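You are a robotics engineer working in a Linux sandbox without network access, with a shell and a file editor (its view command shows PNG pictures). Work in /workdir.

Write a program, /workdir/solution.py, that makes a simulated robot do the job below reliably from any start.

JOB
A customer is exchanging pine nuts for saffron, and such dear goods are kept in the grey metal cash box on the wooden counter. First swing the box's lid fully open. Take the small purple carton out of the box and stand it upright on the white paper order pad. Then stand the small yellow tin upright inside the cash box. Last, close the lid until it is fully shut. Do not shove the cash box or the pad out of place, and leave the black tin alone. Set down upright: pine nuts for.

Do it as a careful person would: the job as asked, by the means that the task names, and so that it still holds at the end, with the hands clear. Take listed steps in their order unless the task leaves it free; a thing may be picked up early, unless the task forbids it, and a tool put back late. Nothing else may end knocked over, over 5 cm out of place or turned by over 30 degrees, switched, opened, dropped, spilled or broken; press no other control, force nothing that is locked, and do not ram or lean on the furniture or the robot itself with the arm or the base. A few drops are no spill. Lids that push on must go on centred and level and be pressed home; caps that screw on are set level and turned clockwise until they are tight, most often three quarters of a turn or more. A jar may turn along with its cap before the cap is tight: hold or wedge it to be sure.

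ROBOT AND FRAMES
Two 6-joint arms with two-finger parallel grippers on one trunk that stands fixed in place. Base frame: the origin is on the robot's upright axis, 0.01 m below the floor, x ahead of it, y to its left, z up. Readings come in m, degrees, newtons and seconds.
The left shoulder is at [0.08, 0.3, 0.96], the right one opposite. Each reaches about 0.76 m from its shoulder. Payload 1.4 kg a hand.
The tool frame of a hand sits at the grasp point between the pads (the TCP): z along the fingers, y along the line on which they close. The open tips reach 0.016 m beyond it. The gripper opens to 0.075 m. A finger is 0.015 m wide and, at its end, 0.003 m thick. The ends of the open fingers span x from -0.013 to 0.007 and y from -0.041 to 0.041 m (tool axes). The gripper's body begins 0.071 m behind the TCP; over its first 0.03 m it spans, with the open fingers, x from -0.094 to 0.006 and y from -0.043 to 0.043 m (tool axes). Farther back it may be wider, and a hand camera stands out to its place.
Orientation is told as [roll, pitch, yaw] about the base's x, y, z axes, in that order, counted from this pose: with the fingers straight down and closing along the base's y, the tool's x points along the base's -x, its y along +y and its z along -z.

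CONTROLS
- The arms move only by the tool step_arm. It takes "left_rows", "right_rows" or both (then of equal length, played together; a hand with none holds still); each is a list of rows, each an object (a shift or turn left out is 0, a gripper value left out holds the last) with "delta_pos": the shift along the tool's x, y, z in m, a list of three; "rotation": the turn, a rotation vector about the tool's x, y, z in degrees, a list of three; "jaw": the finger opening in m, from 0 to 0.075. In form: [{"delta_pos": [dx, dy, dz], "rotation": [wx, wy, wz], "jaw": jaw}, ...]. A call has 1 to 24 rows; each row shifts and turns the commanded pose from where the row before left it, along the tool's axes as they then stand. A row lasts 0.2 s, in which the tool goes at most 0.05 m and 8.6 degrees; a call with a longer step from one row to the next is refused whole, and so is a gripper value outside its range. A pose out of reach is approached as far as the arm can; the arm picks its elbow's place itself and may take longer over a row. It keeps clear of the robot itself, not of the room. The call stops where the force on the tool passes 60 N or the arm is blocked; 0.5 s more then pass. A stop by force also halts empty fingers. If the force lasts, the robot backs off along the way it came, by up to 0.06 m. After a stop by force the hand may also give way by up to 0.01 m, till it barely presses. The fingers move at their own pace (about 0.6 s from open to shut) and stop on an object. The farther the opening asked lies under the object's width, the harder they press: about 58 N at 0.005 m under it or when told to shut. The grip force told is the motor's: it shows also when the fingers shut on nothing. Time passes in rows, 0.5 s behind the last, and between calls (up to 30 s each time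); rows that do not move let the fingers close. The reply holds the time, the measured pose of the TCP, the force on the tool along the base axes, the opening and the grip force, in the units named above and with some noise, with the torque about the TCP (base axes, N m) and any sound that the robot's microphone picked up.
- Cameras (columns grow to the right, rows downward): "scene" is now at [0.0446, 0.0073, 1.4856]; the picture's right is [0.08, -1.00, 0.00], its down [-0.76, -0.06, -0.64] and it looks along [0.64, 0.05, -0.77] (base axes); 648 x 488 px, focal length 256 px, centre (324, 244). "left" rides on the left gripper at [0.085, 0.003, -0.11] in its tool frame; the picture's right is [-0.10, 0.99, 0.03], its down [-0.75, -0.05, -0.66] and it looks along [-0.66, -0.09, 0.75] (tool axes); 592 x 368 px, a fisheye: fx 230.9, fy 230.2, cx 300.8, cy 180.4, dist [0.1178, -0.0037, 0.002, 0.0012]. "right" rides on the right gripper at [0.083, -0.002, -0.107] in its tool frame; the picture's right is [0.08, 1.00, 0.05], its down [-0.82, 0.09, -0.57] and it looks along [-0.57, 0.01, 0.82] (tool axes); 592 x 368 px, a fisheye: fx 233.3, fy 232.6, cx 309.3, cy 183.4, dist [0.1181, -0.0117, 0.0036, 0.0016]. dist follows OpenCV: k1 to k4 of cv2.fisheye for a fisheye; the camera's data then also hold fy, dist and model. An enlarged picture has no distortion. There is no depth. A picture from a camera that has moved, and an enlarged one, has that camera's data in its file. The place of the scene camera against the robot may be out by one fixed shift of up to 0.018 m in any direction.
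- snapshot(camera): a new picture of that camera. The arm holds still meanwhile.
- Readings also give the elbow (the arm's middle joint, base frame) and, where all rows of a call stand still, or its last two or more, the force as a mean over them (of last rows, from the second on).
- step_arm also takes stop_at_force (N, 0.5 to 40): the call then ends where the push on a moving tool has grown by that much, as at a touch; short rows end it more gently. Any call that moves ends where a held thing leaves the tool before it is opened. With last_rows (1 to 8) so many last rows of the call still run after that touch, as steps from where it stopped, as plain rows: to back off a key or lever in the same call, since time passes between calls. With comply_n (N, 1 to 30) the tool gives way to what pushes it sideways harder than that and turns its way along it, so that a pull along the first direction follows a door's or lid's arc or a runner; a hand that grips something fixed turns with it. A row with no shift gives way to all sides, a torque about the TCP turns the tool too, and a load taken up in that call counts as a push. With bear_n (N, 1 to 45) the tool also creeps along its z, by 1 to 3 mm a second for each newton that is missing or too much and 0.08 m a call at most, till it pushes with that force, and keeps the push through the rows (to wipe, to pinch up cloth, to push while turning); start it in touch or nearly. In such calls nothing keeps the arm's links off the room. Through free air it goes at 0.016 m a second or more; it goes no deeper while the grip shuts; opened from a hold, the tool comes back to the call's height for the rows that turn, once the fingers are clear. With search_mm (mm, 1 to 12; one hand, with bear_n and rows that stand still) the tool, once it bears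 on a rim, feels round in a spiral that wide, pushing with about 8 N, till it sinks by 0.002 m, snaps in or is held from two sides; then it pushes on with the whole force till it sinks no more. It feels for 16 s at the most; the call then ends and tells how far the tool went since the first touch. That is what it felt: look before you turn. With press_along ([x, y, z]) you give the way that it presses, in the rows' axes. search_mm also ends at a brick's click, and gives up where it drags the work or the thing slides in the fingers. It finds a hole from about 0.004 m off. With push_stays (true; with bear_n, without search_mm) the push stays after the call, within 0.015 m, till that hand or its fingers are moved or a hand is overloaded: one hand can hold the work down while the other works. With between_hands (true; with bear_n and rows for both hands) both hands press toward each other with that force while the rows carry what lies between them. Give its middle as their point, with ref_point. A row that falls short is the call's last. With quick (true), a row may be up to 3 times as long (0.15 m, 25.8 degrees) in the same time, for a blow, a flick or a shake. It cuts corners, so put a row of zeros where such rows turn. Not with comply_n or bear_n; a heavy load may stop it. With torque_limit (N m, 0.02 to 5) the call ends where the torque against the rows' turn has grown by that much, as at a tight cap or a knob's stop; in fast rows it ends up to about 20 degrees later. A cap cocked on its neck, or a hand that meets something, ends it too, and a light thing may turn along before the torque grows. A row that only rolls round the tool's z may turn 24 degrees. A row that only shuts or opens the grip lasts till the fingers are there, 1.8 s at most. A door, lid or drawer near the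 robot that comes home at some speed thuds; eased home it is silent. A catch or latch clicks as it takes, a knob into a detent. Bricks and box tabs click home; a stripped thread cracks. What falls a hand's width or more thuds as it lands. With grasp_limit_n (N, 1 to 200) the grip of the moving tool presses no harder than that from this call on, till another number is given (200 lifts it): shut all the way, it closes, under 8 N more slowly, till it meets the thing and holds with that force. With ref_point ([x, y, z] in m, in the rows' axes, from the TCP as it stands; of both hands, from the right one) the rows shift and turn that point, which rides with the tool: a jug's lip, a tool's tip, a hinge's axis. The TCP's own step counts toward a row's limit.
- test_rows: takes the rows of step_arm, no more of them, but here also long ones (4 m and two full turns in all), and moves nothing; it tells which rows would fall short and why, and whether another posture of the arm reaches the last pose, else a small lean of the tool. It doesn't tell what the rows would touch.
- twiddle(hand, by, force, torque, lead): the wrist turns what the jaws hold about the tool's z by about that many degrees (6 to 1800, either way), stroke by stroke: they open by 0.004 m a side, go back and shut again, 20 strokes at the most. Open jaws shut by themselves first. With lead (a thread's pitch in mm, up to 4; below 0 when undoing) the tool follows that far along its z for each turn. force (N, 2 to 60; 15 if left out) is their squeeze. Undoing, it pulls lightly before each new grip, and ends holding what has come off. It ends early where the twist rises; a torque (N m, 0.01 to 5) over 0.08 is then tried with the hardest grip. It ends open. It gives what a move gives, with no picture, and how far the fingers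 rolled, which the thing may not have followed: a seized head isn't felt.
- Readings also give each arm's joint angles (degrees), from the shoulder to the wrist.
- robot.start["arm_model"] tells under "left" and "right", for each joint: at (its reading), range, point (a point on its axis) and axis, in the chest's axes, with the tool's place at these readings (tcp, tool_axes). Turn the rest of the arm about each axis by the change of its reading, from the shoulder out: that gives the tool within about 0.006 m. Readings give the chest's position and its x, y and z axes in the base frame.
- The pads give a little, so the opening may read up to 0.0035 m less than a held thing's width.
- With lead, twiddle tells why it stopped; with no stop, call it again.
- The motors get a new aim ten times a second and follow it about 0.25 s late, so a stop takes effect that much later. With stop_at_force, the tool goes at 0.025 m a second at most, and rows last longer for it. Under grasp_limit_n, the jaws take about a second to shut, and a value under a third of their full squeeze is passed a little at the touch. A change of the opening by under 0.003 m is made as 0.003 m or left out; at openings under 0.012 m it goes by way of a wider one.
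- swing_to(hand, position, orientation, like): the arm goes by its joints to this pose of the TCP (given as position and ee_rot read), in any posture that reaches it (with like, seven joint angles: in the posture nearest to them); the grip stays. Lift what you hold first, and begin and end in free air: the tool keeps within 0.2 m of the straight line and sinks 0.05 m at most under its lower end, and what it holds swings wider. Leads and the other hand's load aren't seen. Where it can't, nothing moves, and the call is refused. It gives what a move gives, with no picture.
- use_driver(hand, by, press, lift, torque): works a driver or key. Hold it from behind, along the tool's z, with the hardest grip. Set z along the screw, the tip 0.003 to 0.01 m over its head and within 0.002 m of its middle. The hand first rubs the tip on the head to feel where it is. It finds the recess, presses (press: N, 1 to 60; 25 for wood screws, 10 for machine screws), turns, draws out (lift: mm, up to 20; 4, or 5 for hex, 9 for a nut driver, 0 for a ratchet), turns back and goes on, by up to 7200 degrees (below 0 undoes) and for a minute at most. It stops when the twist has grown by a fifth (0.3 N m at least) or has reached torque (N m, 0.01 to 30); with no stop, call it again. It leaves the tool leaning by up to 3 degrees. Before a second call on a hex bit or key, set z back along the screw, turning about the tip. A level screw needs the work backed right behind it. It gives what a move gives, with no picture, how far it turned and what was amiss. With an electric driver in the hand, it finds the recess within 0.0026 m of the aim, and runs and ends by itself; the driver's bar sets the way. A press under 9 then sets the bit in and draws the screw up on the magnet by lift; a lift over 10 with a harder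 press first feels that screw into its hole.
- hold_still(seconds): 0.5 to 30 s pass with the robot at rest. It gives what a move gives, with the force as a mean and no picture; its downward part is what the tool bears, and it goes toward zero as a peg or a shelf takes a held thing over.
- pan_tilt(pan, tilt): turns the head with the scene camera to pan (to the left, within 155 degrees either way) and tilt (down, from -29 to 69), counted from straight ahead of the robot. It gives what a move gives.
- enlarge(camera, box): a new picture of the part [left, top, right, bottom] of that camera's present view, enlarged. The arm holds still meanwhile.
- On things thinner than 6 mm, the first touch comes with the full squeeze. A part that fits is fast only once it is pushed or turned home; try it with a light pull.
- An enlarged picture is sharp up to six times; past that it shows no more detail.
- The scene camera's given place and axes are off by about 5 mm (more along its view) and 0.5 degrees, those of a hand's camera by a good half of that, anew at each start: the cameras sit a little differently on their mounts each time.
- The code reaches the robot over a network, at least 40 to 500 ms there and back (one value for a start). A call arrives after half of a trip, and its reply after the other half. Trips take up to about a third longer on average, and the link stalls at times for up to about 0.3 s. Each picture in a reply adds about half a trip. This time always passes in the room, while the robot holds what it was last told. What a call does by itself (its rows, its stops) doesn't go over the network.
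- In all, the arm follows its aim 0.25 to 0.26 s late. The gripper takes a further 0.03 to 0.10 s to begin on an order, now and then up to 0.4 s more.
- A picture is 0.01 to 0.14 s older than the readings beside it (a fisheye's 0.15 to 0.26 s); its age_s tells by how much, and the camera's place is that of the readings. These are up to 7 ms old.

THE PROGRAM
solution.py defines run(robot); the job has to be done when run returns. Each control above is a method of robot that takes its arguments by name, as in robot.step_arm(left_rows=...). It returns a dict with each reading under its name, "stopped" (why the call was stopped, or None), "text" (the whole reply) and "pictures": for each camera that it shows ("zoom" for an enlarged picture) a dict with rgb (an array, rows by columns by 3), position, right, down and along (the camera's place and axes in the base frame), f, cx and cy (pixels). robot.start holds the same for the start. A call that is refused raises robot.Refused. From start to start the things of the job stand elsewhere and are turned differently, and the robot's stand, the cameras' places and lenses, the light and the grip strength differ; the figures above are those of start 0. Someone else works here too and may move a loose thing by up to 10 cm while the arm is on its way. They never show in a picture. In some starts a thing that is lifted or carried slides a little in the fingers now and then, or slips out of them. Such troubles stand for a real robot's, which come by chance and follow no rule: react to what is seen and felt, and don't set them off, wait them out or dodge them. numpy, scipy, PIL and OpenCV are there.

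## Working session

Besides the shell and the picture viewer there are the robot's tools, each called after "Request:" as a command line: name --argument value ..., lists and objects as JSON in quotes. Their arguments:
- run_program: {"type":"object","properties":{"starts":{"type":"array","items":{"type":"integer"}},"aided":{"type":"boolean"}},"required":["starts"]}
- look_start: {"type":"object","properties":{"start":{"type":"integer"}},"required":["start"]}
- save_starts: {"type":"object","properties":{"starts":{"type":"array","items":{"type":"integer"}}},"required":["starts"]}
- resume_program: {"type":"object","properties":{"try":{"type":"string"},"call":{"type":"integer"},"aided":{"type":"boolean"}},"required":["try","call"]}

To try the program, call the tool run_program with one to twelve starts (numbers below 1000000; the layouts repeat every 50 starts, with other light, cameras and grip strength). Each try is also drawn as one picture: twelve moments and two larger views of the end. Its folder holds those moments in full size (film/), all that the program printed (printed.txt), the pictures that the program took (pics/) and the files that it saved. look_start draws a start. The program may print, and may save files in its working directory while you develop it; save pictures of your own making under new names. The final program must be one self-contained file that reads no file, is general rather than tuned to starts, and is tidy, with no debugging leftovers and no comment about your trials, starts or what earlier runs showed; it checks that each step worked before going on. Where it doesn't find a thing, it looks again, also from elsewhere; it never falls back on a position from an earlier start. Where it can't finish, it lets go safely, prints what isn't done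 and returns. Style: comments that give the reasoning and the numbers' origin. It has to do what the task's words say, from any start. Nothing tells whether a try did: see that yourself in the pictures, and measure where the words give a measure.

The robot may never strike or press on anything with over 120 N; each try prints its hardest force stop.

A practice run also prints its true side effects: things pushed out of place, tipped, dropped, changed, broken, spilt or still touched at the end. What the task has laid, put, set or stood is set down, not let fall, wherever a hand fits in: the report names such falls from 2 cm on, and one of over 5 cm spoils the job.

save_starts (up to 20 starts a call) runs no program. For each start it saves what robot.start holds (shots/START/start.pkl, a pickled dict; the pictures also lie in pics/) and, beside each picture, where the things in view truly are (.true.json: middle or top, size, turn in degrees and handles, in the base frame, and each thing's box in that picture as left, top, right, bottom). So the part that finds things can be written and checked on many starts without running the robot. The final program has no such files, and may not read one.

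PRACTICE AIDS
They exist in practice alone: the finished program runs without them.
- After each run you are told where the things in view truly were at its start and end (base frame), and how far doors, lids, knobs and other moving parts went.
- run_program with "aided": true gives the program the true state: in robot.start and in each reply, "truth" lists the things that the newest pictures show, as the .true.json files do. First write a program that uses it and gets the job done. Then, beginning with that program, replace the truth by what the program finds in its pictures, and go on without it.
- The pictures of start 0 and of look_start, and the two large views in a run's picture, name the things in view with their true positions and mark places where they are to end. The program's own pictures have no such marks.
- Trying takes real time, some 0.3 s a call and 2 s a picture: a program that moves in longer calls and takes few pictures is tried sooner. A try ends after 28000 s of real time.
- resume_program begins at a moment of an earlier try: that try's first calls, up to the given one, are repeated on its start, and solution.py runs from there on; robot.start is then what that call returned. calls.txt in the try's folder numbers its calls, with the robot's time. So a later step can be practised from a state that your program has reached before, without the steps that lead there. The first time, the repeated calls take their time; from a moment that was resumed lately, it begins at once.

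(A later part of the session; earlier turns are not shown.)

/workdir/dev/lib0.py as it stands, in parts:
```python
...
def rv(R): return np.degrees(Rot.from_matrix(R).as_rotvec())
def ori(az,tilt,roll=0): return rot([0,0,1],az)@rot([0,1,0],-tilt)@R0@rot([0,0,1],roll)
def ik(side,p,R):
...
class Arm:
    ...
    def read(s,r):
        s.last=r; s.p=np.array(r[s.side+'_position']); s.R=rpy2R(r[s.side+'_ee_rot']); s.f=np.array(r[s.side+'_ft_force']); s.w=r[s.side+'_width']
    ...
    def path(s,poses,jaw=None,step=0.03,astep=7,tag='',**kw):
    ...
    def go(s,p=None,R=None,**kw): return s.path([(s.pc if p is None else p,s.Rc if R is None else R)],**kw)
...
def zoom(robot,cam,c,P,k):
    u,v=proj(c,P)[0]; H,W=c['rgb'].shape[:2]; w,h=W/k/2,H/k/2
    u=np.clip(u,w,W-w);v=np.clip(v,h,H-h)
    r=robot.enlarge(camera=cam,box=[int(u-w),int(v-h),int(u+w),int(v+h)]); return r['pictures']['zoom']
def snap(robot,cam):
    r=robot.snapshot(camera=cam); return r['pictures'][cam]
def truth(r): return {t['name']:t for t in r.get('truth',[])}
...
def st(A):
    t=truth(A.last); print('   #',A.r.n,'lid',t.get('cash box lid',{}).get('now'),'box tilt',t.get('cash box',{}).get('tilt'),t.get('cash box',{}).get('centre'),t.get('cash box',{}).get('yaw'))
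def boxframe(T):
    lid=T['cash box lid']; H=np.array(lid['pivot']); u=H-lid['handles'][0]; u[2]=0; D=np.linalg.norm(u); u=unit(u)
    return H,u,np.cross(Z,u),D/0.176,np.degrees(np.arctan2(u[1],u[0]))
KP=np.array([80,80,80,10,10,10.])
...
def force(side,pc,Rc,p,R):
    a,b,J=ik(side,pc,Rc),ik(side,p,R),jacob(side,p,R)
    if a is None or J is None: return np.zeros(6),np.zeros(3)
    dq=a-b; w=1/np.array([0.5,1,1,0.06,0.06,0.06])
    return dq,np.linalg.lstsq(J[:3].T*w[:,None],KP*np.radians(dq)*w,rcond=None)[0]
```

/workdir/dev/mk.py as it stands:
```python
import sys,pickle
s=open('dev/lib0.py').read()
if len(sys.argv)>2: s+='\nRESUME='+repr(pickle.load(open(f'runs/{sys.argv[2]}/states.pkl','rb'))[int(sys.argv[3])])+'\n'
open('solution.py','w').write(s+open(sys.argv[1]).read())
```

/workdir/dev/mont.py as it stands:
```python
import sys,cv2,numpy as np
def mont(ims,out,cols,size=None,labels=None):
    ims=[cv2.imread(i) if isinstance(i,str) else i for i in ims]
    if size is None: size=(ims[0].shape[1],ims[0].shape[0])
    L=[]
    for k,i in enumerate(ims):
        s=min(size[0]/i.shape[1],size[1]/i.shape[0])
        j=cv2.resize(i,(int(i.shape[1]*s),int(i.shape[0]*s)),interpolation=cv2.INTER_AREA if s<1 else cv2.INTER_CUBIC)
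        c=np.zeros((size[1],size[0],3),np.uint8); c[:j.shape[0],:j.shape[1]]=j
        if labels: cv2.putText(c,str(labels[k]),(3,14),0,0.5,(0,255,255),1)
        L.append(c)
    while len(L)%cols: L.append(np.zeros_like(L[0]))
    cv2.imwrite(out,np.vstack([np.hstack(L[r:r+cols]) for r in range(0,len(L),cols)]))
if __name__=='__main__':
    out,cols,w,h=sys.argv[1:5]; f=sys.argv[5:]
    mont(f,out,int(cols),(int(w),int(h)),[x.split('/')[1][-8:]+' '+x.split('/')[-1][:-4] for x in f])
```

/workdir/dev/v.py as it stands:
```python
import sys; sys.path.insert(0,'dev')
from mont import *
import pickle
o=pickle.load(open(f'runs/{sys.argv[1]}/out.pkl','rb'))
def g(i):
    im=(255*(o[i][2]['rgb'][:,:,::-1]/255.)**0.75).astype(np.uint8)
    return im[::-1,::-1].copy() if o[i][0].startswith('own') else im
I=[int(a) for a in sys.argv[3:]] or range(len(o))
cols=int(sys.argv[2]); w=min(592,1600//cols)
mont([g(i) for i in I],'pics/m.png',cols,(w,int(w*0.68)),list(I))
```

```bash
cd /workdir; for r in 008_start0 009_start6 010_start6 011_start0 012_start0; do echo == $r; ls runs/$r; cut -c1-330 runs/$r/printed.txt | tail -32; done
```

```text
== 008_start0
calls.txt
film
film.png
out.pkl
pics
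printed.txt
solution.py
 r t 2.0 p [ 0.2889 -0.3009  1.0816] err [ 1.9  1.8 -2.7] [-0.1  0.3 -0.1] F [ 0.  -1.1 -3.3] w 0.075 0.1 q [-0.2, -13.1, 0.0, 92.1, 81.3, 90.1, -0.1] None []
 l t 4.2 p [0.3795 0.2998 1.0959] err [-0.5 -0.2 -4.1] [0.  0.6 0. ] F [ 0.   0.5 -2.7] w 0.075 0.1 q [0.1, -2.3, 0.0, 82.0, 70.9, 90.1, 0.1] None []
None
 l t 8.3 p [0.4705 0.1538 1.0794] err [-45.3  71.9  12.9] [-0.1 -0.6 32.1] F [ 2.  -0.3  2.3] w 0.04 0.1 q [15.1, 33.1, 0.0, 38.9, 87.5, 67.3, -47.0] None []
 l t 9.4 p [0.4733 0.1535 1.0346] err [-42.5  71.6   3.1] [ 0.6  0.4 32.1] F [ 8.  -1.4  4.4] w 0.04 0.1 q [15.0, 28.7, 0.0, 56.8, 75.2, 67.3, -47.1] None []
 l t 12.9 p [0.5255 0.1245 1.0291] err [-32.8 114.3  15.8] [-0.7 -0.9 31.6] F [-2.3  0.9 -1.4] w 0.04 0.0 q [16.6, 51.0, 0.0, 19.9, 87.6, 67.4, -45.8] None []
 l t 15.4 p [0.5266 0.1241 1.0281] err [-31.7 113.9  14.8] [-0.6 -0.9 31.7] F [-2.8  0.9 -0.5] w 0.0 45.1 q [16.7, 52.1, 0.0, 17.8, 88.6, 67.5, -45.6] None []
   lid -0.0 [0.597, 0.05, 0.965]
 l t 17.1 p [0.5259 0.1249 1.017 ] err [-36.7 115.3   1. ] [ 0.3 -1.7 31.8] F [-1.8  1.  -1.8] w 0.0 44.9 q [16.5, 52.3, 0.0, 20.1, 87.8, 67.2, -45.6] None []
   lid -0.0 [0.597, 0.05, 0.965]
 l t 18.0 p [0.5262 0.1242 1.0161] err [-40.9 115.2  -2.2] [ 0.4 -4.1 31.8] F [ 3.9 -2.1  1.3] w 0.0 44.4 q [16.4, 52.0, 0.0, 21.0, 87.2, 66.8, -45.6] None []
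   lid -0.0 [0.597, 0.05, 0.965]
 l t 18.8 p [0.5261 0.1249 1.0154] err [-50.5 117.3  -6.2] [ 0.8 -8.7 31.7] F [ 5.  -1.4 -0.1] w 0.0 44.5 q [16.3, 51.4, 0.0, 22.4, 86.5, 66.4, -45.6] None []
   lid -0.0 [0.597, 0.05, 0.965]
 l t 20.1 p [0.5249 0.126  1.0173] err [-61.7 119.8  -5.9] [  0.5 -12.7  32.1] F [ 1.4 -1.4  0.2] w 0.0 44.3 q [15.7, 51.7, 0.0, 21.4, 87.4, 65.0, -45.3] None []
   lid -0.0 [0.597, 0.05, 0.965]
 l t 21.5 p [0.5239 0.1283 1.0215] err [-72.7 123.6  -1.5] [  0.1 -17.2  32.5] F [-0.9 -1.1  0.3] w 0.0 44.6 q [15.0, 52.1, 0.0, 19.8, 88.6, 63.6, -45.4] None []
   lid -0.0 [0.597, 0.05, 0.965]
 l t 22.6 p [0.524  0.1281 1.0165] err [-72.6 123.4  -6.5] [  0.3 -16.5  32.4] F [ 2.3 -0.1  0.1] w 0.03 0.2 q [14.9, 51.8, 0.0, 21.6, 87.6, 63.4, -45.4] None []
   lid -0.0 [0.597, 0.05, 0.965]
   lid -0.0 [0.597, 0.05, 0.965]
== 009_start6
calls.txt
film
film.png
out.pkl
pics
printed.txt
solution.py
 l t 1.6 p [0.3777 0.3012 1.0953] err [-2.3  1.2 -4.7] [0.1 1.4 0. ] F [-3.5  0.6 -3.7] w 0.0749 0.1 q [-0.2, -1.9, 0.0, 81.4, 71.9, 90.0, -0.2] None []
50 [-19.04319432  25.63271048  75.24677255  41.76062597 -36.03078816
  37.61342157]
 l t 5.7 p [0.5019 0.0711 1.0542] err [-0.7  4.4  3. ] [-0.2 -0.2  0.9] F [-8.9  1.2 -5.1] w 0.04 0.1 q [18.6, 26.0, 0.0, 65.0, 51.0, 54.1, -37.1] None []
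 l t 6.9 p [0.504  0.0699 1.029 ] err [1.4 3.2 2.8] [-0.   0.3  0.9] F [5.  0.  3.3] w 0.04 0.1 q [18.7, 26.0, 0.0, 70.7, 45.9, 54.2, -37.0] None []
 l t 8.3 p [0.5035 0.0648 1.0093] err [2.3 1.3 0.8] [-0.1 -0.2  0.4] F [ 3.8 -0.9  2.6] w 0.04 0.0 q [19.3, 25.6, 0.0, 75.9, 40.5, 54.2, -37.0] None []
 l t 11.1 p [0.5002 0.063  1.009 ] err [-1.  -0.5  0.5] [-0.7  0.6 -0.2] F [ 1.5 -0.8  0.6] w 0.0075 33.0 q [19.3, 25.6, 0.0, 76.1, 40.9, 53.4, -36.9] None []
   lid -0.0 [0.587, 0.077, 0.962]
 l t 12.8 p [0.5011 0.0641 1.009 ] err [-4.2 -1.  -6.6] [0.1 1.1 0.2] F [-6.5  0.2 -5.3] w 0.0075 32.9 q [19.2, 26.8, 0.0, 73.7, 43.3, 53.4, -36.5] None []
   lid -0.0 [0.587, 0.077, 0.962]
 l t 14.3 p [0.502  0.0644 1.0094] err [ -7.9  -2.5 -13. ] [1.  2.1 0.2] F [-7.2 -0.3 -6.3] w 0.0075 33.0 q [19.1, 28.8, 0.0, 69.8, 47.2, 53.3, -36.6] None []
   lid 0.0 [0.587, 0.077, 0.962]
 l t 15.7 p [0.5067 0.0688 1.0113] err [-14.1  -2.2 -23.1] [ 2.2  4.3 -0.5] F [-9.9  0.1 -9.3] w 0.0075 32.6 q [18.0, 34.7, 0.0, 59.0, 57.1, 51.6, -37.9] None []
   lid 0.1 [0.59, 0.079, 0.962]
 l t 17.1 p [0.5182 0.0759 1.0139] err [-15.2   0.1 -30.4] [ 3.2  5.8 -0.6] F [-11.3   0.9  -9.5] w 0.0075 32.3 q [16.5, 42.5, 0.0, 44.5, 67.7, 50.4, -39.1] None []
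   lid 0.1 [0.6, 0.086, 0.961]
 l t 18.6 p [0.5294 0.0818 1.0143] err [-10.9   3.4 -34. ] [3.9 5.8 0.1] F [ -8.8   1.1 -10.4] w 0.0075 31.8 q [15.5, 48.5, 0.0, 33.5, 73.9, 50.4, -39.4] None []
   lid 0.1 [0.611, 0.094, 0.961]
 l t 20.0 p [0.5382 0.0788 1.0376] err [ -2.1   0.4 -10.7] [ 1.1  1.1 -0.1] F [ 2.1 -1.2 -0.3] w 0.0294 0.1 q [15.2, 46.4, 0.0, 33.5, 70.6, 48.9, -39.2] None []
   lid -0.0 [0.609, 0.093, 0.962]
 l t 21.0 p [0.5241 0.1253 1.0721] err [ 1.5  0.2 -6.2] [0.4 0.7 0.4] F [-6.2  0.3 -4.5] w 0.0294 0.1 q [9.8, 43.6, 0.0, 29.8, 80.3, 46.1, -44.7] None []
   lid -0.0 [0.609, 0.093, 0.962]
   lid -0.0 [0.609, 0.093, 0.962]
== 010_start6
calls.txt
film
film.png
out.pkl
pics
printed.txt
solution.py
 l t 12.6 p [0.5011 0.0629 1.0089] err [ 1.   0.  -0.1] [ 0.1 -0.2  0.1] F [-0.3 -0.8  0. ] w 0.0296 0.2 q [19.3, 25.6, 0.0, 76.1, 40.7, 53.6, -37.0] None []
 l t 13.8 p [0.5057 0.061  1.0091] err [ 5.6 -1.9  8.1] [-0.4 -1.7  0.1] F [ 4.2 -0.1  2.5] w 0.0296 0.1 q [19.4, 25.6, 0.0, 76.7, 38.6, 53.6, -36.9] None []
 l t 14.9 p [0.5014 0.0599 1.0084] err [ 1.3 -3.   7.4] [-0.9 -0.5 -0.1] F [ 4.1 -1.8  3.9] w 0.0075 58.8 q [19.4, 25.5, 0.0, 76.9, 39.1, 52.8, -36.5] None []
 l t 15.7 p [0.5015 0.06   1.0083] err [ 1.4 -2.9  7.3] [-0.9 -0.5 -0.1] F [ 4.4 -0.7  3.7] w 0.0075 59.0 q [19.4, 25.5, 0.0, 76.9, 39.1, 52.8, -36.5] None []
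 l t 17.5 p [0.5015 0.0603 1.0087] err [ 1.4 -2.6 -2.3] [-0.5 -0.4  0. ] F [-5.   0.1 -4.5] w 0.0075 59.1 q [19.5, 25.5, 0.0, 76.6, 39.6, 53.2, -36.4] None []
   lid -0.0 [0.587, 0.077, 0.962] 0 [0.508, 0.048, 0.934] [-0.13, 0.0, 0.2]
 l t 19.3 p [0.5009 0.0626 1.0093] err [  0.8  -0.3 -11.7] [0.7 0.6 0.5] F [-4.8 -0.3 -6. ] w 0.0073 59.0 q [19.6, 26.4, 0.0, 74.3, 42.5, 54.2, -36.6] None []
   lid 0.0 [0.586, 0.079, 0.962] 0 [0.507, 0.05, 0.934] [-0.18, -0.19, 0.16]
 l t 21.1 p [0.4994 0.0645 1.01  ] err [ -0.7   1.6 -21. ] [1.9 1.9 0.8] F [-4.9  0.3 -7.9] w 0.0073 58.6 q [19.6, 27.2, 0.0, 72.1, 45.6, 54.9, -36.7] None []
   lid 0.0 [0.584, 0.082, 0.962] 0 [0.505, 0.052, 0.934] [-0.14, -0.14, 0.11]
 l t 23.0 p [0.4948 0.0683 1.0109] err [ -5.3   5.4 -30.1] [3.3 3.8 0.9] F [ -6.8   1.1 -10.8] w 0.0073 58.6 q [19.6, 27.9, 0.0, 69.8, 49.5, 55.6, -36.9] None []
   lid 0.1 [0.579, 0.086, 0.962] 0 [0.5, 0.057, 0.935] [-0.28, -0.15, 0.04]
 l t 24.8 p [0.4928 0.071  1.0144] err [ -7.3   8.1 -36.6] [4.4 4.9 0.9] F [ -6.7   0.9 -11.2] w 0.0073 59.1 q [19.6, 29.0, 0.0, 66.6, 53.4, 56.1, -37.5] None []
   lid 0.1 [0.576, 0.089, 0.964] 2 [0.496, 0.061, 0.938] [-0.16, -0.14, -0.07]
 l t 26.6 p [0.4904 0.0728 1.0186] err [ -9.7   9.9 -42.4] [5.2 6.4 1.1] F [ -7.2   1.2 -12.1] w 0.0073 59.5 q [19.6, 30.2, 0.0, 63.1, 57.4, 56.5, -37.5] None []
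   lid 0.1 [0.572, 0.092, 0.967] 3 [0.492, 0.064, 0.941] [-0.08, -0.07, -0.03]
 l t 28.5 p [0.4895 0.0744 1.0276] err [-10.6  11.5 -43.4] [5.8 6.7 1.3] F [ -7.1   1.4 -11.7] w 0.0073 58.7 q [19.6, 30.8, 0.0, 59.8, 60.4, 56.9, -37.5] None []
   lid 0.1 [0.571, 0.095, 0.976] 4 [0.491, 0.066, 0.95] [-0.02, -0.07, -0.1]
 l t 30.3 p [0.4912 0.0741 1.0375] err [ -8.9  11.2 -43.5] [5.8 6.6 1.3] F [ -7.    2.  -11.6] w 0.0073 59.1 q [19.6, 32.0, 0.0, 55.6, 63.5, 57.0, -37.5] None []
   lid 0.1 [0.573, 0.094, 0.986] 4 [0.493, 0.066, 0.96] [0.02, -0.05, -0.07]
 l t 32.1 p [0.4924 0.074  1.0469] err [ -7.7  11.1 -44.1] [5.9 6.7 1.3] F [ -6.6   2.  -13.4] w 0.0073 59.2 q [19.6, 33.5, 0.0, 50.9, 66.8, 57.0, -37.5] None []
   lid 0.1 [0.574, 0.094, 0.995] 4 [0.494, 0.066, 0.97] [-0.03, -0.08, -0.06]
== 011_start0
calls.txt
film
film.png
out.pkl
pics
printed.txt
solution.py
states.pkl
 r t 2.0 p [ 0.2889 -0.3009  1.0816] err [ 1.9  1.8 -2.7] [-0.1  0.3 -0.1] F [ 0.  -1.1 -3.3] w 0.075 0.1 []
 l t 4.2 p [0.3795 0.2998 1.0959] err [-0.5 -0.2 -4.1] [0.  0.6 0. ] F [ 0.   0.5 -2.7] w 0.075 0.1 []
[ -5.93859464  17.73944444  78.81460424  75.75382752 -44.47735778
  79.08850613]
 l t 8.5 p [0.4192 0.1783 1.0209] err [-2.2  2.  -0.1] [ 0.2 -0.1  0.5] F [-6.1 -0.3 -3.2] w 0.075 0.1 []
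[-42.87716445 -25.69393805 151.92136736 -17.1867778   18.69992552
  83.68590774]
 l t 11.7 p [0.3772 0.1359 1.0302] err [ 1.7 -0.4  4.3] [-0.4 -0.   0.1] F [ 1.5 -0.9  3.8] w 0.0 44.1 []
 l t 12.8 p [0.4006 0.1318 0.9706] err [ 0.3 -1.   4.7] [-0.3 -0.1  0.3] F [-0.5 -1.3  2.8] w 0.0 44.4 []
 l t 14.1 p [0.3912 0.0861 0.9654] err [-2.   2.8 -0.5] [ 0.3  0.2 -0. ] F [-2.8  5.   0.9] w 0.0 44.3 []
17
 l t 15.5 p [0.3752 0.1357 1.0205] err [-0.3 -0.6 -5.4] [0.3 0.4 0.2] F [-0.1 -1.6 -3.7] w 0.0 44.7 []
 l t 18.6 p [0.3763 0.1371 1.0227] err [ 0.8  0.8 -3.2] [ 0.8  0.4 -0. ] F [ 0.  -1.2 -0.3] w 0.0 44.3 []
[-25.71716827 -22.70045829 153.87535877 -26.13142175  -4.3067992
 -88.84373978]
 l t 21.8 p [0.3716 0.0892 1.0294] err [2.6 0.6 4.3] [ 0.2 -0.1 -0. ] F [0.3 2.2 1.6] w 0.0 45.0 []
 l t 23.0 p [0.3981 0.1142 0.9704] err [ 0.  -0.5  5.3] [-0.   0.   0.3] F [-2.  -1.3  3.6] w 0.0 44.1 []
 l t 24.2 p [0.3964 0.0865 0.9633] err [-2.3  2.2 -1.8] [0.5 0.7 0.1] F [-2.9  2.4  2.1] w 0.0 44.6 []
   # 28 lid -0.0 box tilt 0 [0.511, 0.063, 0.937] -98.0
calls 28
== 012_start0
calls.txt
film
film.png
out.pkl
pics
printed.txt
solution.py
states.pkl
 l t 25.5 p [0.4025 0.0847 0.9614] err [-3.2  1.4 -3.4] [0.6 0.8 0.1] F [-3.4  0.9  2.1] w 0.0 44.6 []
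   # 30 lid -0.0 box tilt 0 [0.511, 0.063, 0.937] -98.0
 l t 26.4 p [0.4101 0.0825 0.9624] err [-2.5  0.2 -2.1] [0.5 0.6 0.2] F [-3.   1.5  0.6] w 0.0 44.4 []
   # 31 lid -0.0 box tilt 0 [0.511, 0.063, 0.937] -98.0
 l t 27.4 p [0.4128 0.0814 0.9614] err [-6.7  0.1 -2.8] [-0.   0.6 -0.6] F [-9.1  5.   3. ] w 0.0 44.6 []
   # 32 lid -0.0 box tilt 0 [0.512, 0.062, 0.937] -98.0
 l t 28.4 p [0.4183 0.0765 0.9615] err [-8.2 -3.9 -2.4] [-0.3  0.7 -1.7] F [-8.4  3.5  2.7] w 0.0 44.5 []
   # 33 lid -0.0 box tilt 0 [0.518, 0.058, 0.937] -96.0
 l t 29.8 p [0.4167 0.0772 0.9555] err [-9.8 -3.2 -9.9] [ 0.4  2.2 -1.7] F [-7.   1.7 -0.9] w 0.013 0.1 []
   # 37 lid -0.0 box tilt 0 [0.518, 0.058, 0.937] -96.0
 l t 31.2 p [0.4163 0.0772 0.954 ] err [-10.2  -3.2 -12.9] [ 0.6  2.4 -1.7] F [-5.4  1.9 -2.1] w 0.0168 0.1 []
   # 41 lid -0.0 box tilt 0 [0.519, 0.058, 0.937] -96.0
 l t 32.3 p [0.4159 0.0773 0.9523] err [-10.6  -3.1 -16.1] [ 0.8  2.8 -1.7] F [-5.3  2.  -2.6] w 0.0217 0.0 []
   # 42 lid -0.0 box tilt 0 [0.519, 0.058, 0.937] -96.0
 l t 33.8 p [0.4152 0.0779 0.9493] err [-11.3  -2.5 -20.6] [ 1.2  3.7 -1.8] F [-2.9 -0.7 -3.5] w 0.0295 0.0 []
   # 46 lid -0.0 box tilt 0 [0.519, 0.058, 0.937] -96.0
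 l t 34.9 p [0.4135 0.0786 0.9451] err [-13.   -1.8 -26.3] [ 1.8  4.7 -1.7] F [-2.  -0.6 -3.9] w 0.0395 0.0 []
   # 47 lid -0.0 box tilt 0 [0.52, 0.058, 0.937] -96.0
 l t 36.1 p [0.398  0.0855 0.9696] err [ 1.2  0.9 -1.8] [0.5 0.6 0.2] F [ 6.3 -0.5 -2. ] w 0.0395 0.1 []
   # 51 lid -0.0 box tilt 0 [0.52, 0.058, 0.937] -96.0
   # 52 lid -0.0 box tilt 0 [0.52, 0.058, 0.937] -96.0
calls 55
```

```bash
cd /workdir; cut -c1-300 runs/014_start0/printed.txt | tail -32; tail -25 runs/014_start0/solution.py; python dev/v.py 011_start0 3 | tail -1
```

```text
 l t 36.2 p [0.4092 0.106  0.9522] err [-2.9  1.  -2.7] [0.2 0.6 0.2] F [-3.4  0.6  1.2] w 0.0 44.1 []
 l t 37.2 p [0.4157 0.105  0.9535] err [-1.3  0.7 -1.4] [0.1 0.5 0.2] F [-3.2  0.4  0.7] w 0.0 43.9 []
 l t 38.1 p [0.4176 0.1028 0.9483] err [-4.4 -0.8 -6.6] [ 0.4  1.2 -0.5] F [-5.7  0.3  0.4] w 0.0 44.5 []
 l t 39.1 p [0.418  0.1013 0.9427] err [ -8.9  -1.5 -12.2] [ 0.9  2.3 -1. ] F [-7.3  2.8 -0.7] w 0.0 44.0 []
 l t 40.0 p [0.4186 0.0992 0.9381] err [-13.3  -2.9 -16.8] [ 1.3  3.3 -1.6] F [-6.7  1.8 -0.7] w 0.0 45.3 []
 l t 41.0 p [0.4193 0.0969 0.9312] err [-17.5  -4.5 -23.7] [ 1.8  4.5 -2.3] F [-9.8  0.3 -2.8] w 0.0 44.1 []
>>> beside [-0.168   0.0186 -0.04  ] 0.0
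 l t 42.2 p [0.407  0.106  0.9493] err [-0.1  0.3 -5.6] [ 0.8  1.3 -0.2] F [ 5.8 -1.  -0.9] w 0.0 44.3 []
 l t 43.2 p [0.3908 0.0824 0.9621] err [-1.7  0.9 -5.8] [ 0.6  0.6 -0.1] F [ 0.8  0.2 -4.2] w 0.0 44.3 []
 l t 44.9 p [0.4077 0.0794 0.9668] err [-0.7  0.2 -1.1] [0.1 0.3 0.2] F [-4.3  0.6 -0.4] w 0.0 44.6 []
 l t 45.9 p [0.4119 0.0787 0.965 ] err [-1.4  0.2 -2.9] [0.3 0.6 0.1] F [-4.7  1.1  0.1] w 0.0 44.5 []
 l t 46.9 p [0.4122 0.075  0.9647] err [-6.1 -2.8 -3.2] [ 0.   0.8 -1.2] F [-8.8  3.5  1.9] w 0.0 44.7 []
 l t 47.8 p [0.4115 0.067  0.9646] err [-11.7 -10.1  -3.3] [-0.5  1.2 -3.2] F [-11.8   2.9   3.1] w 0.0 44.1 []
 l t 48.8 p [0.4157 0.0667 0.9572] err [-12.5  -9.7 -10.7] [ 0.4  2.4 -3.4] F [-8.2  1.6  0.4] w 0.0 44.0 []
>>> gap [-0.1712 -0.0118 -0.0134] 0.0041
 l t 50.0 p [0.4017 0.0767 0.9663] err [ 3.2 -4.  -1.6] [ 0.5  0.6 -0.2] F [ 5.1 -1.4 -1.1] w 0.0 44.8 []
 l t 50.7 p [0.3984 0.0793 0.9762] err [ 1.8 -2.3 -2.7] [ 0.2  0.1 -0.2] F [ 1.8 -0.6 -2.4] w 0.0 44.0 []
 l t 52.5 p [0.4105 0.0789 0.977 ] err [-1.9 -0.3 -1.9] [ 0.   0.4 -0. ] F [-4.4  1.2  0.7] w 0.0 44.4 []
 l t 53.4 p [0.4143 0.0747 0.9795] err [-3.  -3.8  0.6] [-0.4  0.3 -1.1] F [-4.9  2.4  1.1] w 0.0 44.6 []
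 l t 54.4 p [0.419  0.0752 0.9793] err [-3.3 -2.6  0.4] [-0.4  0.2 -0.7] F [-8.5  3.5  1.4] w 0.0 44.3 []
 l t 55.4 p [0.4185 0.0682 0.9794] err [-8.7 -8.8  0.5] [-0.7  0.4 -2.4] F [-9.9  3.5  1.6] w 0.0 43.9 []
 l t 56.3 p [0.4201 0.0621 0.9796] err [-12.1 -14.2   0.7] [-1.   0.6 -3.9] F [-11.4   1.7   0.5] w 0.0 44.2 []
>>> lip [-0.169  -0.0174  0.0096] 0.003
 l t 57.5 p [0.4077 0.078  0.9811] err [ 5.2 -2.7  2.2] [-0.1 -0.3 -0.2] F [ 3.8 -1.4 -1.1] w 0.0 44.8 []
 l t 58.5 p [0.414  0.138  0.9802] err [ 5.9 -1.9  1.3] [-0.2 -0.3  0.3] F [ 4.  -2.3 -0.3] w 0.0 44.5 []
 l t 60.2 p [0.4231 0.1377 0.9763] err [-0.8  0.1 -2.6] [0.  0.5 0.2] F [-3.9 -0.1  0.2] w 0.0 45.0 []
 l t 61.2 p [0.428  0.136  0.9772] err [-0.9 -0.9 -1.7] [0.1 0.6 0.2] F [-3.9  0.   0.4] w 0.0 44.5 []
 l t 62.1 p [0.4277 0.1307 0.975 ] err [-6.1 -5.5 -3.9] [-0.2  1.1 -1.5] F [-7.2  1.4  1.6] w 0.0 44.4 []
 l t 63.1 p [0.4292 0.1277 0.9723] err [-9.6 -7.8 -6.6] [-0.3  1.5 -2.3] F [-10.3   0.9   0.8] w 0.0 44.7 []
>>> lidwall [-0.1715  0.051   0.002 ] 0.0021
 l t 64.3 p [0.414  0.1386 0.9806] err [ 4.9 -1.2  1.7] [-0.1 -0.2 -0.2] F [ 4.1 -0.6 -0.2] w 0.0 44.3 []
calls 80
def st(A):
    t=truth(A.last); print('   #',A.r.n,'lid',t.get('cash box lid',{}).get('now'),'box tilt',t.get('cash box',{}).get('tilt'),t.get('cash box',{}).get('centre'),t.get('cash box',{}).get('yaw'))
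def boxframe(T):
    lid=T['cash box lid']; H=np.array(lid['pivot']); u=H-lid['handles'][0]; u[2]=0; D=np.linalg.norm(u); u=unit(u)
    return H,u,np.cross(Z,u),D/0.176,np.degrees(np.arctan2(u[1],u[0]))

RESUME={'n': 28, 'left': ([0.398740585151909, 0.08433447505076631, 0.9651411047216403], [[-0.5026608497699602, -0.22374484612134785, 0.8350271336565511], [-0.864483701470734, 0.13009820114788304, -0.4855330966572139], [-4.2949453918066897e-16, -0.9659258262890682, -0.25881904510252063]]), 'right': ([0.287, -0.3027, 1.0843], [[-0.9396926207859083, -2.2797926369912725e-19, 0.3420201433256687], [-4.49987449474395e-19, 0.9999999999999999, 9.632216428603244e-19], [-0.34202014332566877, 1.8925942888273932e-18, -0.9396926207859084]])}
def main(robot,L,R,out):
    T=truth(robot.start); H,u,v,k,az=boxframe(T)
    c=snap(robot,'scene'); gap=H-0.167*k*u-0.004*Z
    def pic():
        out.append(('hand',L.last,zoom(robot,'scene',c,gap,6)))
        h=snap(robot,'left'); out.append(('ownz',L.last,zoom(robot,'left',h,L.p+0.016*L.R[:,2],5)))
    Q=ori(az-8,72,-90)
    for name,dv,dz in (('lock',0,-0.013),('beside',0.026,-0.013),('gap',0,0.0),('lip',0,0.011),('lidwall',0.06,0.011)):
        H,u,v,k,az=boxframe(truth(L.last)); gap=H-0.167*k*u-0.004*Z
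        L.go(gap-0.025*u-0.016*Q[:,2]+dv*v+(dz+0.002)*Z,Q)
        H0=H
        for i in range(6):
            L.go(L.pc+(0.016 if i==0 else 0.005)*u,step=0.003)
            H=boxframe(truth(L.last))[0]
            if (H-H0)@u>0.0015: break
        d=L.p+0.016*L.R[:,2]-H
        print('>>>',name,np.round([d@u,d@v,d[2]],4),np.round((H-H0)@u,4)); pic()
        L.go(L.pc-0.03*u)
```

View /workdir/pics/m.png

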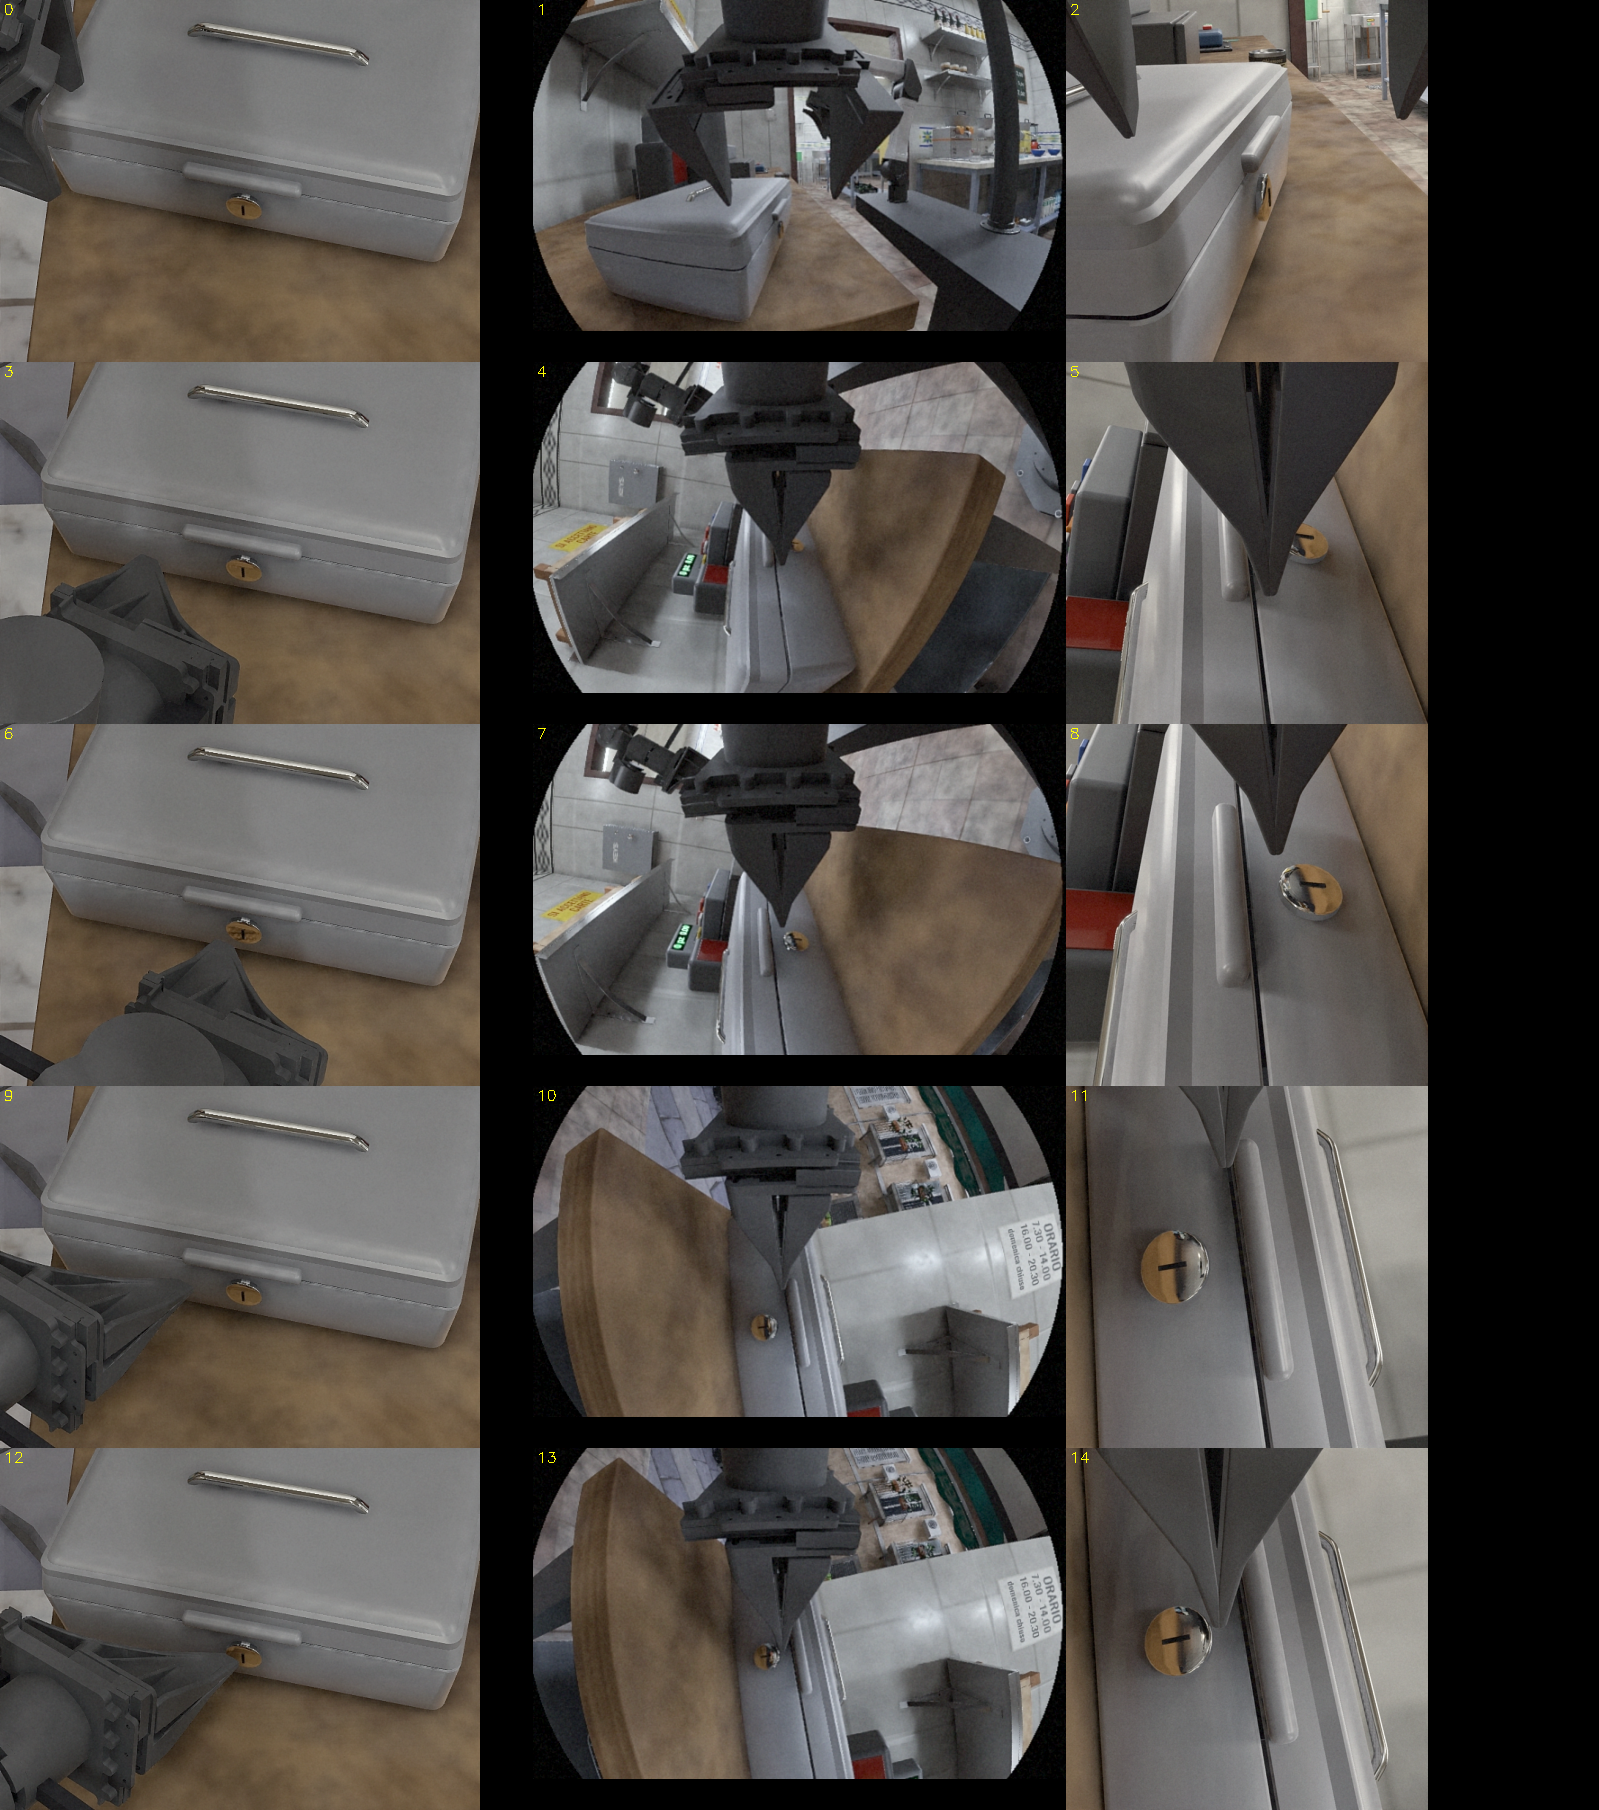

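```bash
cd /workdir; cat >> dev/lib0.py <<'EOF'
def fk(side,q):
    az,q2,q3,q4,q5,q6=np.radians(q); e=np.array([np.cos(az),np.sin(az),0]); n=np.cross(Z,e)
    D=lambda a: np.sin(a)*e+np.cos(a)*Z
    B=np.array([0.06,0.3 if side=='left' else -0.3,0.96]); S=B+0.02*e; E=S+0.264*D(q2); J=E+0.2522*D(q2+q3-np.radians(13.75)); d=D(q2+q3+q4); W=J+0.074*d
    z=np.cos(q5)*d+np.sin(q5)*n; a5=np.cross(n,d); x=np.cos(q6)*a5+np.sin(q6)*np.cross(z,a5)
    return W+0.044*x+0.1663*z,np.c_[x,np.cross(z,x),z],[(B,Z),(S,n),(E,n),(J,n),(W,-a5),(W,z)]
def lead(side,p,R,F,at=0.012):
    q=ik(side,p,R); ax=fk(side,q)[2]; P=p+at*R[:,2]
    tau=np.array([np.cross(P-o,F)@a for o,a in ax])
    return fk(side,q+np.degrees(tau/KP))[:2]
EOF
cat > dev/p6.py <<'EOF'
def main(robot,L,R,out):
    T=truth(robot.start); H,u,v,k,az=boxframe(T)
    c=snap(robot,'scene'); lip=H-0.1715*k*u+0.006*Z
    def pic():
        out.append(('hand',L.last,zoom(robot,'scene',c,lip,5)))
        h=snap(robot,'left'); out.append(('ownz',L.last,zoom(robot,'left',h,L.p+0.016*L.R[:,2],5)))
    Q=ori(az-3,85,-90); p=lip-0.016*Q[:,2]; print(ik('left',p,Q))
    L.go(p-0.02*u+0.002*Z,Q,jaw=0.022)
    L.go(p+0.002*Z,step=0.004); pic(); st(L)
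    L.go(L.pc+np.clip(p-L.p,-0.004,0.004),step=0.002); st(L)
    L.go(jaw=0); L.go(jaw=0); pic(); st(L)
    p,Q=L.p.copy(),L.R.copy()
    for f in (1.5,2.5,3.5,4,4.5,5,5.5,6,7):
        L.go(*lead('left',p,Q,f*Z-0.3*u),step=0.005); st(L)
        if L.last['stopped']: break
    pic()
EOF
python - <<'EOF'
import sys; sys.path.insert(0,'/workdir/dev')
from lib0 import *
Q=ori(-11,85,-90); p=np.array([0.41,0.078,0.97]); q=ik('left',p,Q); print(q, fk('left',q)[0]-p, np.abs(fk('left',q)[1]-Q).max())
for F in ([0,0,4.],[0,4.,0],[4.,0,0]):
    pc,Rc=lead('left',p,Q,np.array(F),0); print(pc-p,rv(Rc@Q.T),force('left',pc,Rc,p,Q))
EOF
python dev/mk.py dev/p6.py 011_start0 28
```

```text
[-36.93885259   9.73360722 158.99982362 -73.17664283  25.83284888
 -92.42752163] [ 1.11022302e-16 -8.32667268e-17  2.22044605e-16] 3.191891195797325e-16
[ 0.00328074 -0.00215323  0.03817477] [-5.59258768 -5.93711024  0.10022844] (array([ 0.        , -1.12632246, -0.99845597, -5.54340016,  0.07300666,
       -1.00456843]), array([-1.99096634e-05, -1.27993036e-06,  4.00001610e+00]))
[ 0.0063873   0.01711671 -0.00350931] [0.73294099 0.35319202 4.52603848] (array([ 1.00267614, -0.0172163 ,  0.43075119,  0.29831844,  3.54373994,
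        0.01676989]), array([8.94034907e-05, 3.99998025e+00, 5.20622401e-05]))
[0.00670096 0.00706358 0.00516785] [-0.52675832 -0.83635931  2.36164924] (array([ 0.63598315,  0.02289761, -0.57289721, -0.39676223,  1.72561845,
       -0.08627359]), array([ 4.00001529e+00, -1.21167307e-04, -7.54603474e-05]))
```

Request:
resume_program --try "runs/011_start0" --call 28 --aided true

```text
start 0: the program ran to its end; ended at 40 s after 24 calls; force stops 0; side effects: cash box lid is still touched; picture: runs/016_start0/film.png
truly, at the start (base frame, m): cash box lid middle [0.509, 0.063, 0.988], turned to -0.0 degrees (shut 0.0, open 105.0); saffron carton middle [0.491, 0.065, 0.944], turned 82.0 degrees; order pad middle [0.626, -0.152, 0.914], turned 174.0 degrees; pine nut tin middle [0.506, -0.137, 0.939], turned -167.0 degrees; pepper tin middle [0.435, -0.318, 0.939], turned 79.0 degrees; cash box middle [0.511, 0.063, 0.937], turned -98.0 degrees; cash register void key middle [0.656, -0.343, 1.078], slid to -0.0 (shut 0.0, open 0.004); cash register drawer release key middle [0.662, -0.395, 1.078], slid to -0.0 (shut 0.0, open 0.004); cash register drawer middle [0.683, -0.491, 0.944], slid to 0.0 (shut 0.0, open 0.24); cash register bag key middle [0.706, -0.337, 1.078], slid to -0.0 (shut 0.0, open 0.004)
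truly, at the end (base frame, m): cash box lid middle [0.509, 0.063, 0.988], turned to 0.1 degrees (shut 0.0, open 105.0); saffron carton middle [0.491, 0.065, 0.945], turned 82.0 degrees; order pad middle [0.626, -0.152, 0.914], turned 174.0 degrees; pine nut tin middle [0.506, -0.137, 0.939], turned -167.0 degrees; cash box middle [0.511, 0.063, 0.937], turned -98.0 degrees; pepper tin middle [0.435, -0.318, 0.939], turned 79.0 degrees; cash register void key middle [0.656, -0.343, 1.078], slid to -0.0 (shut 0.0, open 0.004); cash register drawer release key middle [0.662, -0.395, 1.078], slid to -0.0 (shut 0.0, open 0.004); cash register bag key middle [0.706, -0.337, 1.078], slid to -0.0 (shut 0.0, open 0.004); cash register juice key middle [0.712, -0.388, 1.078], slid to -0.0 (shut 0.0, open 0.004); cash register total key middle [0.675, -0.498, 1.078], slid to -0.0 (shut 0.0, open 0.004)
truly, parts that move: cash box lid turns from 0 (shut) to 105 (open) degrees: -0 at the start, -0 to 0.1 on the way, 0.1 at the end; cash register void key slides from 0 (shut) to 4 (open) mm: -0 at the start, -0 to -0 on the way, -0 at the end; cash register drawer release key slides from 0 (shut) to 4 (open) mm: -0 at the start, -0 to -0 on the way, -0 at the end; cash register drawer slides from 0 (shut) to 240 (open) mm: 0 at the start, 0 to 0 on the way, 0 at the end; cash register bag key slides from 0 (shut) to 4 (open) mm: -0 at the start, -0 to -0 on the way, -0 at the end; cash register juice key slides from 0 (shut) to 4 (open) mm: -0 at the start, -0 to -0 on the way, -0 at the end; cash register total key slides from 0 (shut) to 4 (open) mm: -0 at the start, -0 to -0 on the way, -0 at the end
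 0.1  0.3 -0.3 -0.7 -0.3  0.2] [ 1.7 -1.2  0.2] w 0.022 0.0 []
   # 35 lid -0.0 box tilt 0 [0.511, 0.063, 0.937] -98.0
 l t 29.6 p [0.4132 0.0782 0.9698] err [-1.   1.4 -2.5] [0.4 0.5 0.3] F [-2.3  1.   2.5] dq,push [ 0.1  0.3 -0.3 -0.7 -0.3  0. ] [ 1.7 -1.2  0.3] w 0.008 58.0 []
 l t 30.3 p [0.4132 0.0782 0.9698] err [-1.   1.4 -2.5] [0.5 0.5 0.3] F [-2.6  0.9  1.3] dq,push [ 0.1  0.3 -0.3 -0.8 -0.4 -0.1] [ 1.7 -1.2  0.3] w 0.008 57.3 []
   # 40 lid -0.0 box tilt 0 [0.511, 0.063, 0.937] -98.0
 l t 31.7 p [0.413  0.0779 0.9702] err [ -1.6   1.3 -14.1] [ 2.   1.9 -0. ] F [-0.7  1.  -1.8] dq,push [-0.  -0.9 -0.5 -1.2  0.  -0.6] [ 0.4 -0.2  0.9] w 0.008 58.0 []
   # 41 lid 0.0 box tilt 0 [0.511, 0.063, 0.937] -98.0
 l t 32.9 p [0.4132 0.0786 0.9708] err [ -2.3   2.6 -23.4] [ 3.4  3.3 -0.1] F [-0.6  0.4 -4.3] dq,push [-0.2 -1.  -0.8 -2.5  0.2 -0.9] [0.1 0.  1.9] w 0.008 58.5 []
   # 42 lid 0.0 box tilt 0 [0.511, 0.063, 0.937] -98.0
 l t 34.1 p [0.4133 0.0786 0.9711] err [ -2.9   3.  -33.1] [4.9 4.8 0. ] F [-3.1  0.   0.3] dq,push [-0.1 -1.4 -1.  -3.8  0.  -1.2] [ 0.4 -0.2  2.8] w 0.008 57.7 []
   # 43 lid 0.1 box tilt 0 [0.511, 0.063, 0.937] -98.0
 l t 35.0 p [0.4131 0.0784 0.9716] err [ -3.3   2.9 -37.6] [ 5.5  5.6 -0.1] F [-0.1 -1.  -4.5] dq,push [-0.1 -1.4 -1.2 -4.7  0.2 -1.2] [ 0.4 -0.1  3.4] w 0.008 58.4 []
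   # 44 lid 0.1 box tilt 0 [0.511, 0.063, 0.937] -98.0
 l t 36.0 p [0.4132 0.0783 0.9723] err [ -3.4   2.9 -42. ] [ 6.2  6.5 -0.1] F [ 1.9 -1.  -9.1] dq,push [-0.1 -1.2 -1.2 -6.   0.2 -1.3] [-0.1  0.1  4.4] w 0.008 58.0 []
   # 45 lid 0.1 box tilt 0 [0.511, 0.063, 0.937] -98.0
 l t 36.9 p [0.4135 0.0785 0.9725] err [ -3.2   3.1 -46.8] [6.9 7.2 0. ] F [-0.6 -0.5 -6.7] dq,push [-0.1 -1.3 -1.3 -6.8  0.1 -1.4] [-0.3  0.1  5. ] w 0.008 57.8 []
   # 46 lid 0.1 box tilt 0 [0.511, 0.063, 0.937] -98.0
 l t 37.9 p [0.4135 0.0782 0.9728] err [ -3.3   2.8 -51.5] [7.6 7.9 0. ] F [-4.5  2.6 -0.1] dq,push [-0.1 -1.5 -1.4 -7.4  0.1 -1.6] [-0.2  0.   5.4] w 0.008 58.1 []
   # 47 lid 0.1 box tilt 0 [0.511, 0.063, 0.937] -98.0
 l t 38.7 p [0.4137 0.0786 0.9731] err [ -3.    3.1 -56.2] [8.2 8.6 0. ] F [-0.1  0.3 -7.4] dq,push [-0.2 -1.7 -1.5 -7.9  0.2 -1.6] [-0.4  0.2  5.8] w 0.008 58.2 []
   # 48 lid 0.1 box tilt 0 [0.511, 0.063, 0.937] -98.0
 l t 39.6 p [0.4133 0.0775 0.9738] err [ -3.2   1.7 -65.4] [ 9.7 10.1 -0.1] F [-0.4  1.4 -8.7] dq,push [ 0.  -1.9 -1.7 -9.4  0.1 -1.9] [ 0.1 -0.1  6.8] w 0.008 57.8 []
   # 49 lid 0.1 box tilt 0 [0.511, 0.063, 0.937] -98.0
calls 52
```

```bash
cd /workdir; cat > dev/p7.py <<'EOF'
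def main(robot,L,R,out):
    T=truth(robot.start); 
    L.read(robot.hold_still(seconds=0.5)); H,u,v,k,az=boxframe(truth(L.last))
    c=snap(robot,'scene'); lip=H-0.1715*k*u+0.006*Z
    def pic():
        out.append(('hand',L.last,zoom(robot,'scene',c,lip,4)))
        h=snap(robot,'left'); out.append(('ownz',L.last,zoom(robot,'left',h,L.p+0.016*L.R[:,2],3)))
    p,Q=L.p.copy(),L.R.copy()
    for f in (7.5,8,8.5,9,9.5,10,11,12):
        L.go(*lead('left',p,Q,f*Z-1.5*u),step=0.005); st(L)
        t=truth(L.last)
        if L.last['stopped'] or t['cash box']['tilt']>6 or t['cash box lid']['now']>3: break
    pic()
EOF
python dev/mk.py dev/p7.py 016_start0 49
```

```text
(no output)
```

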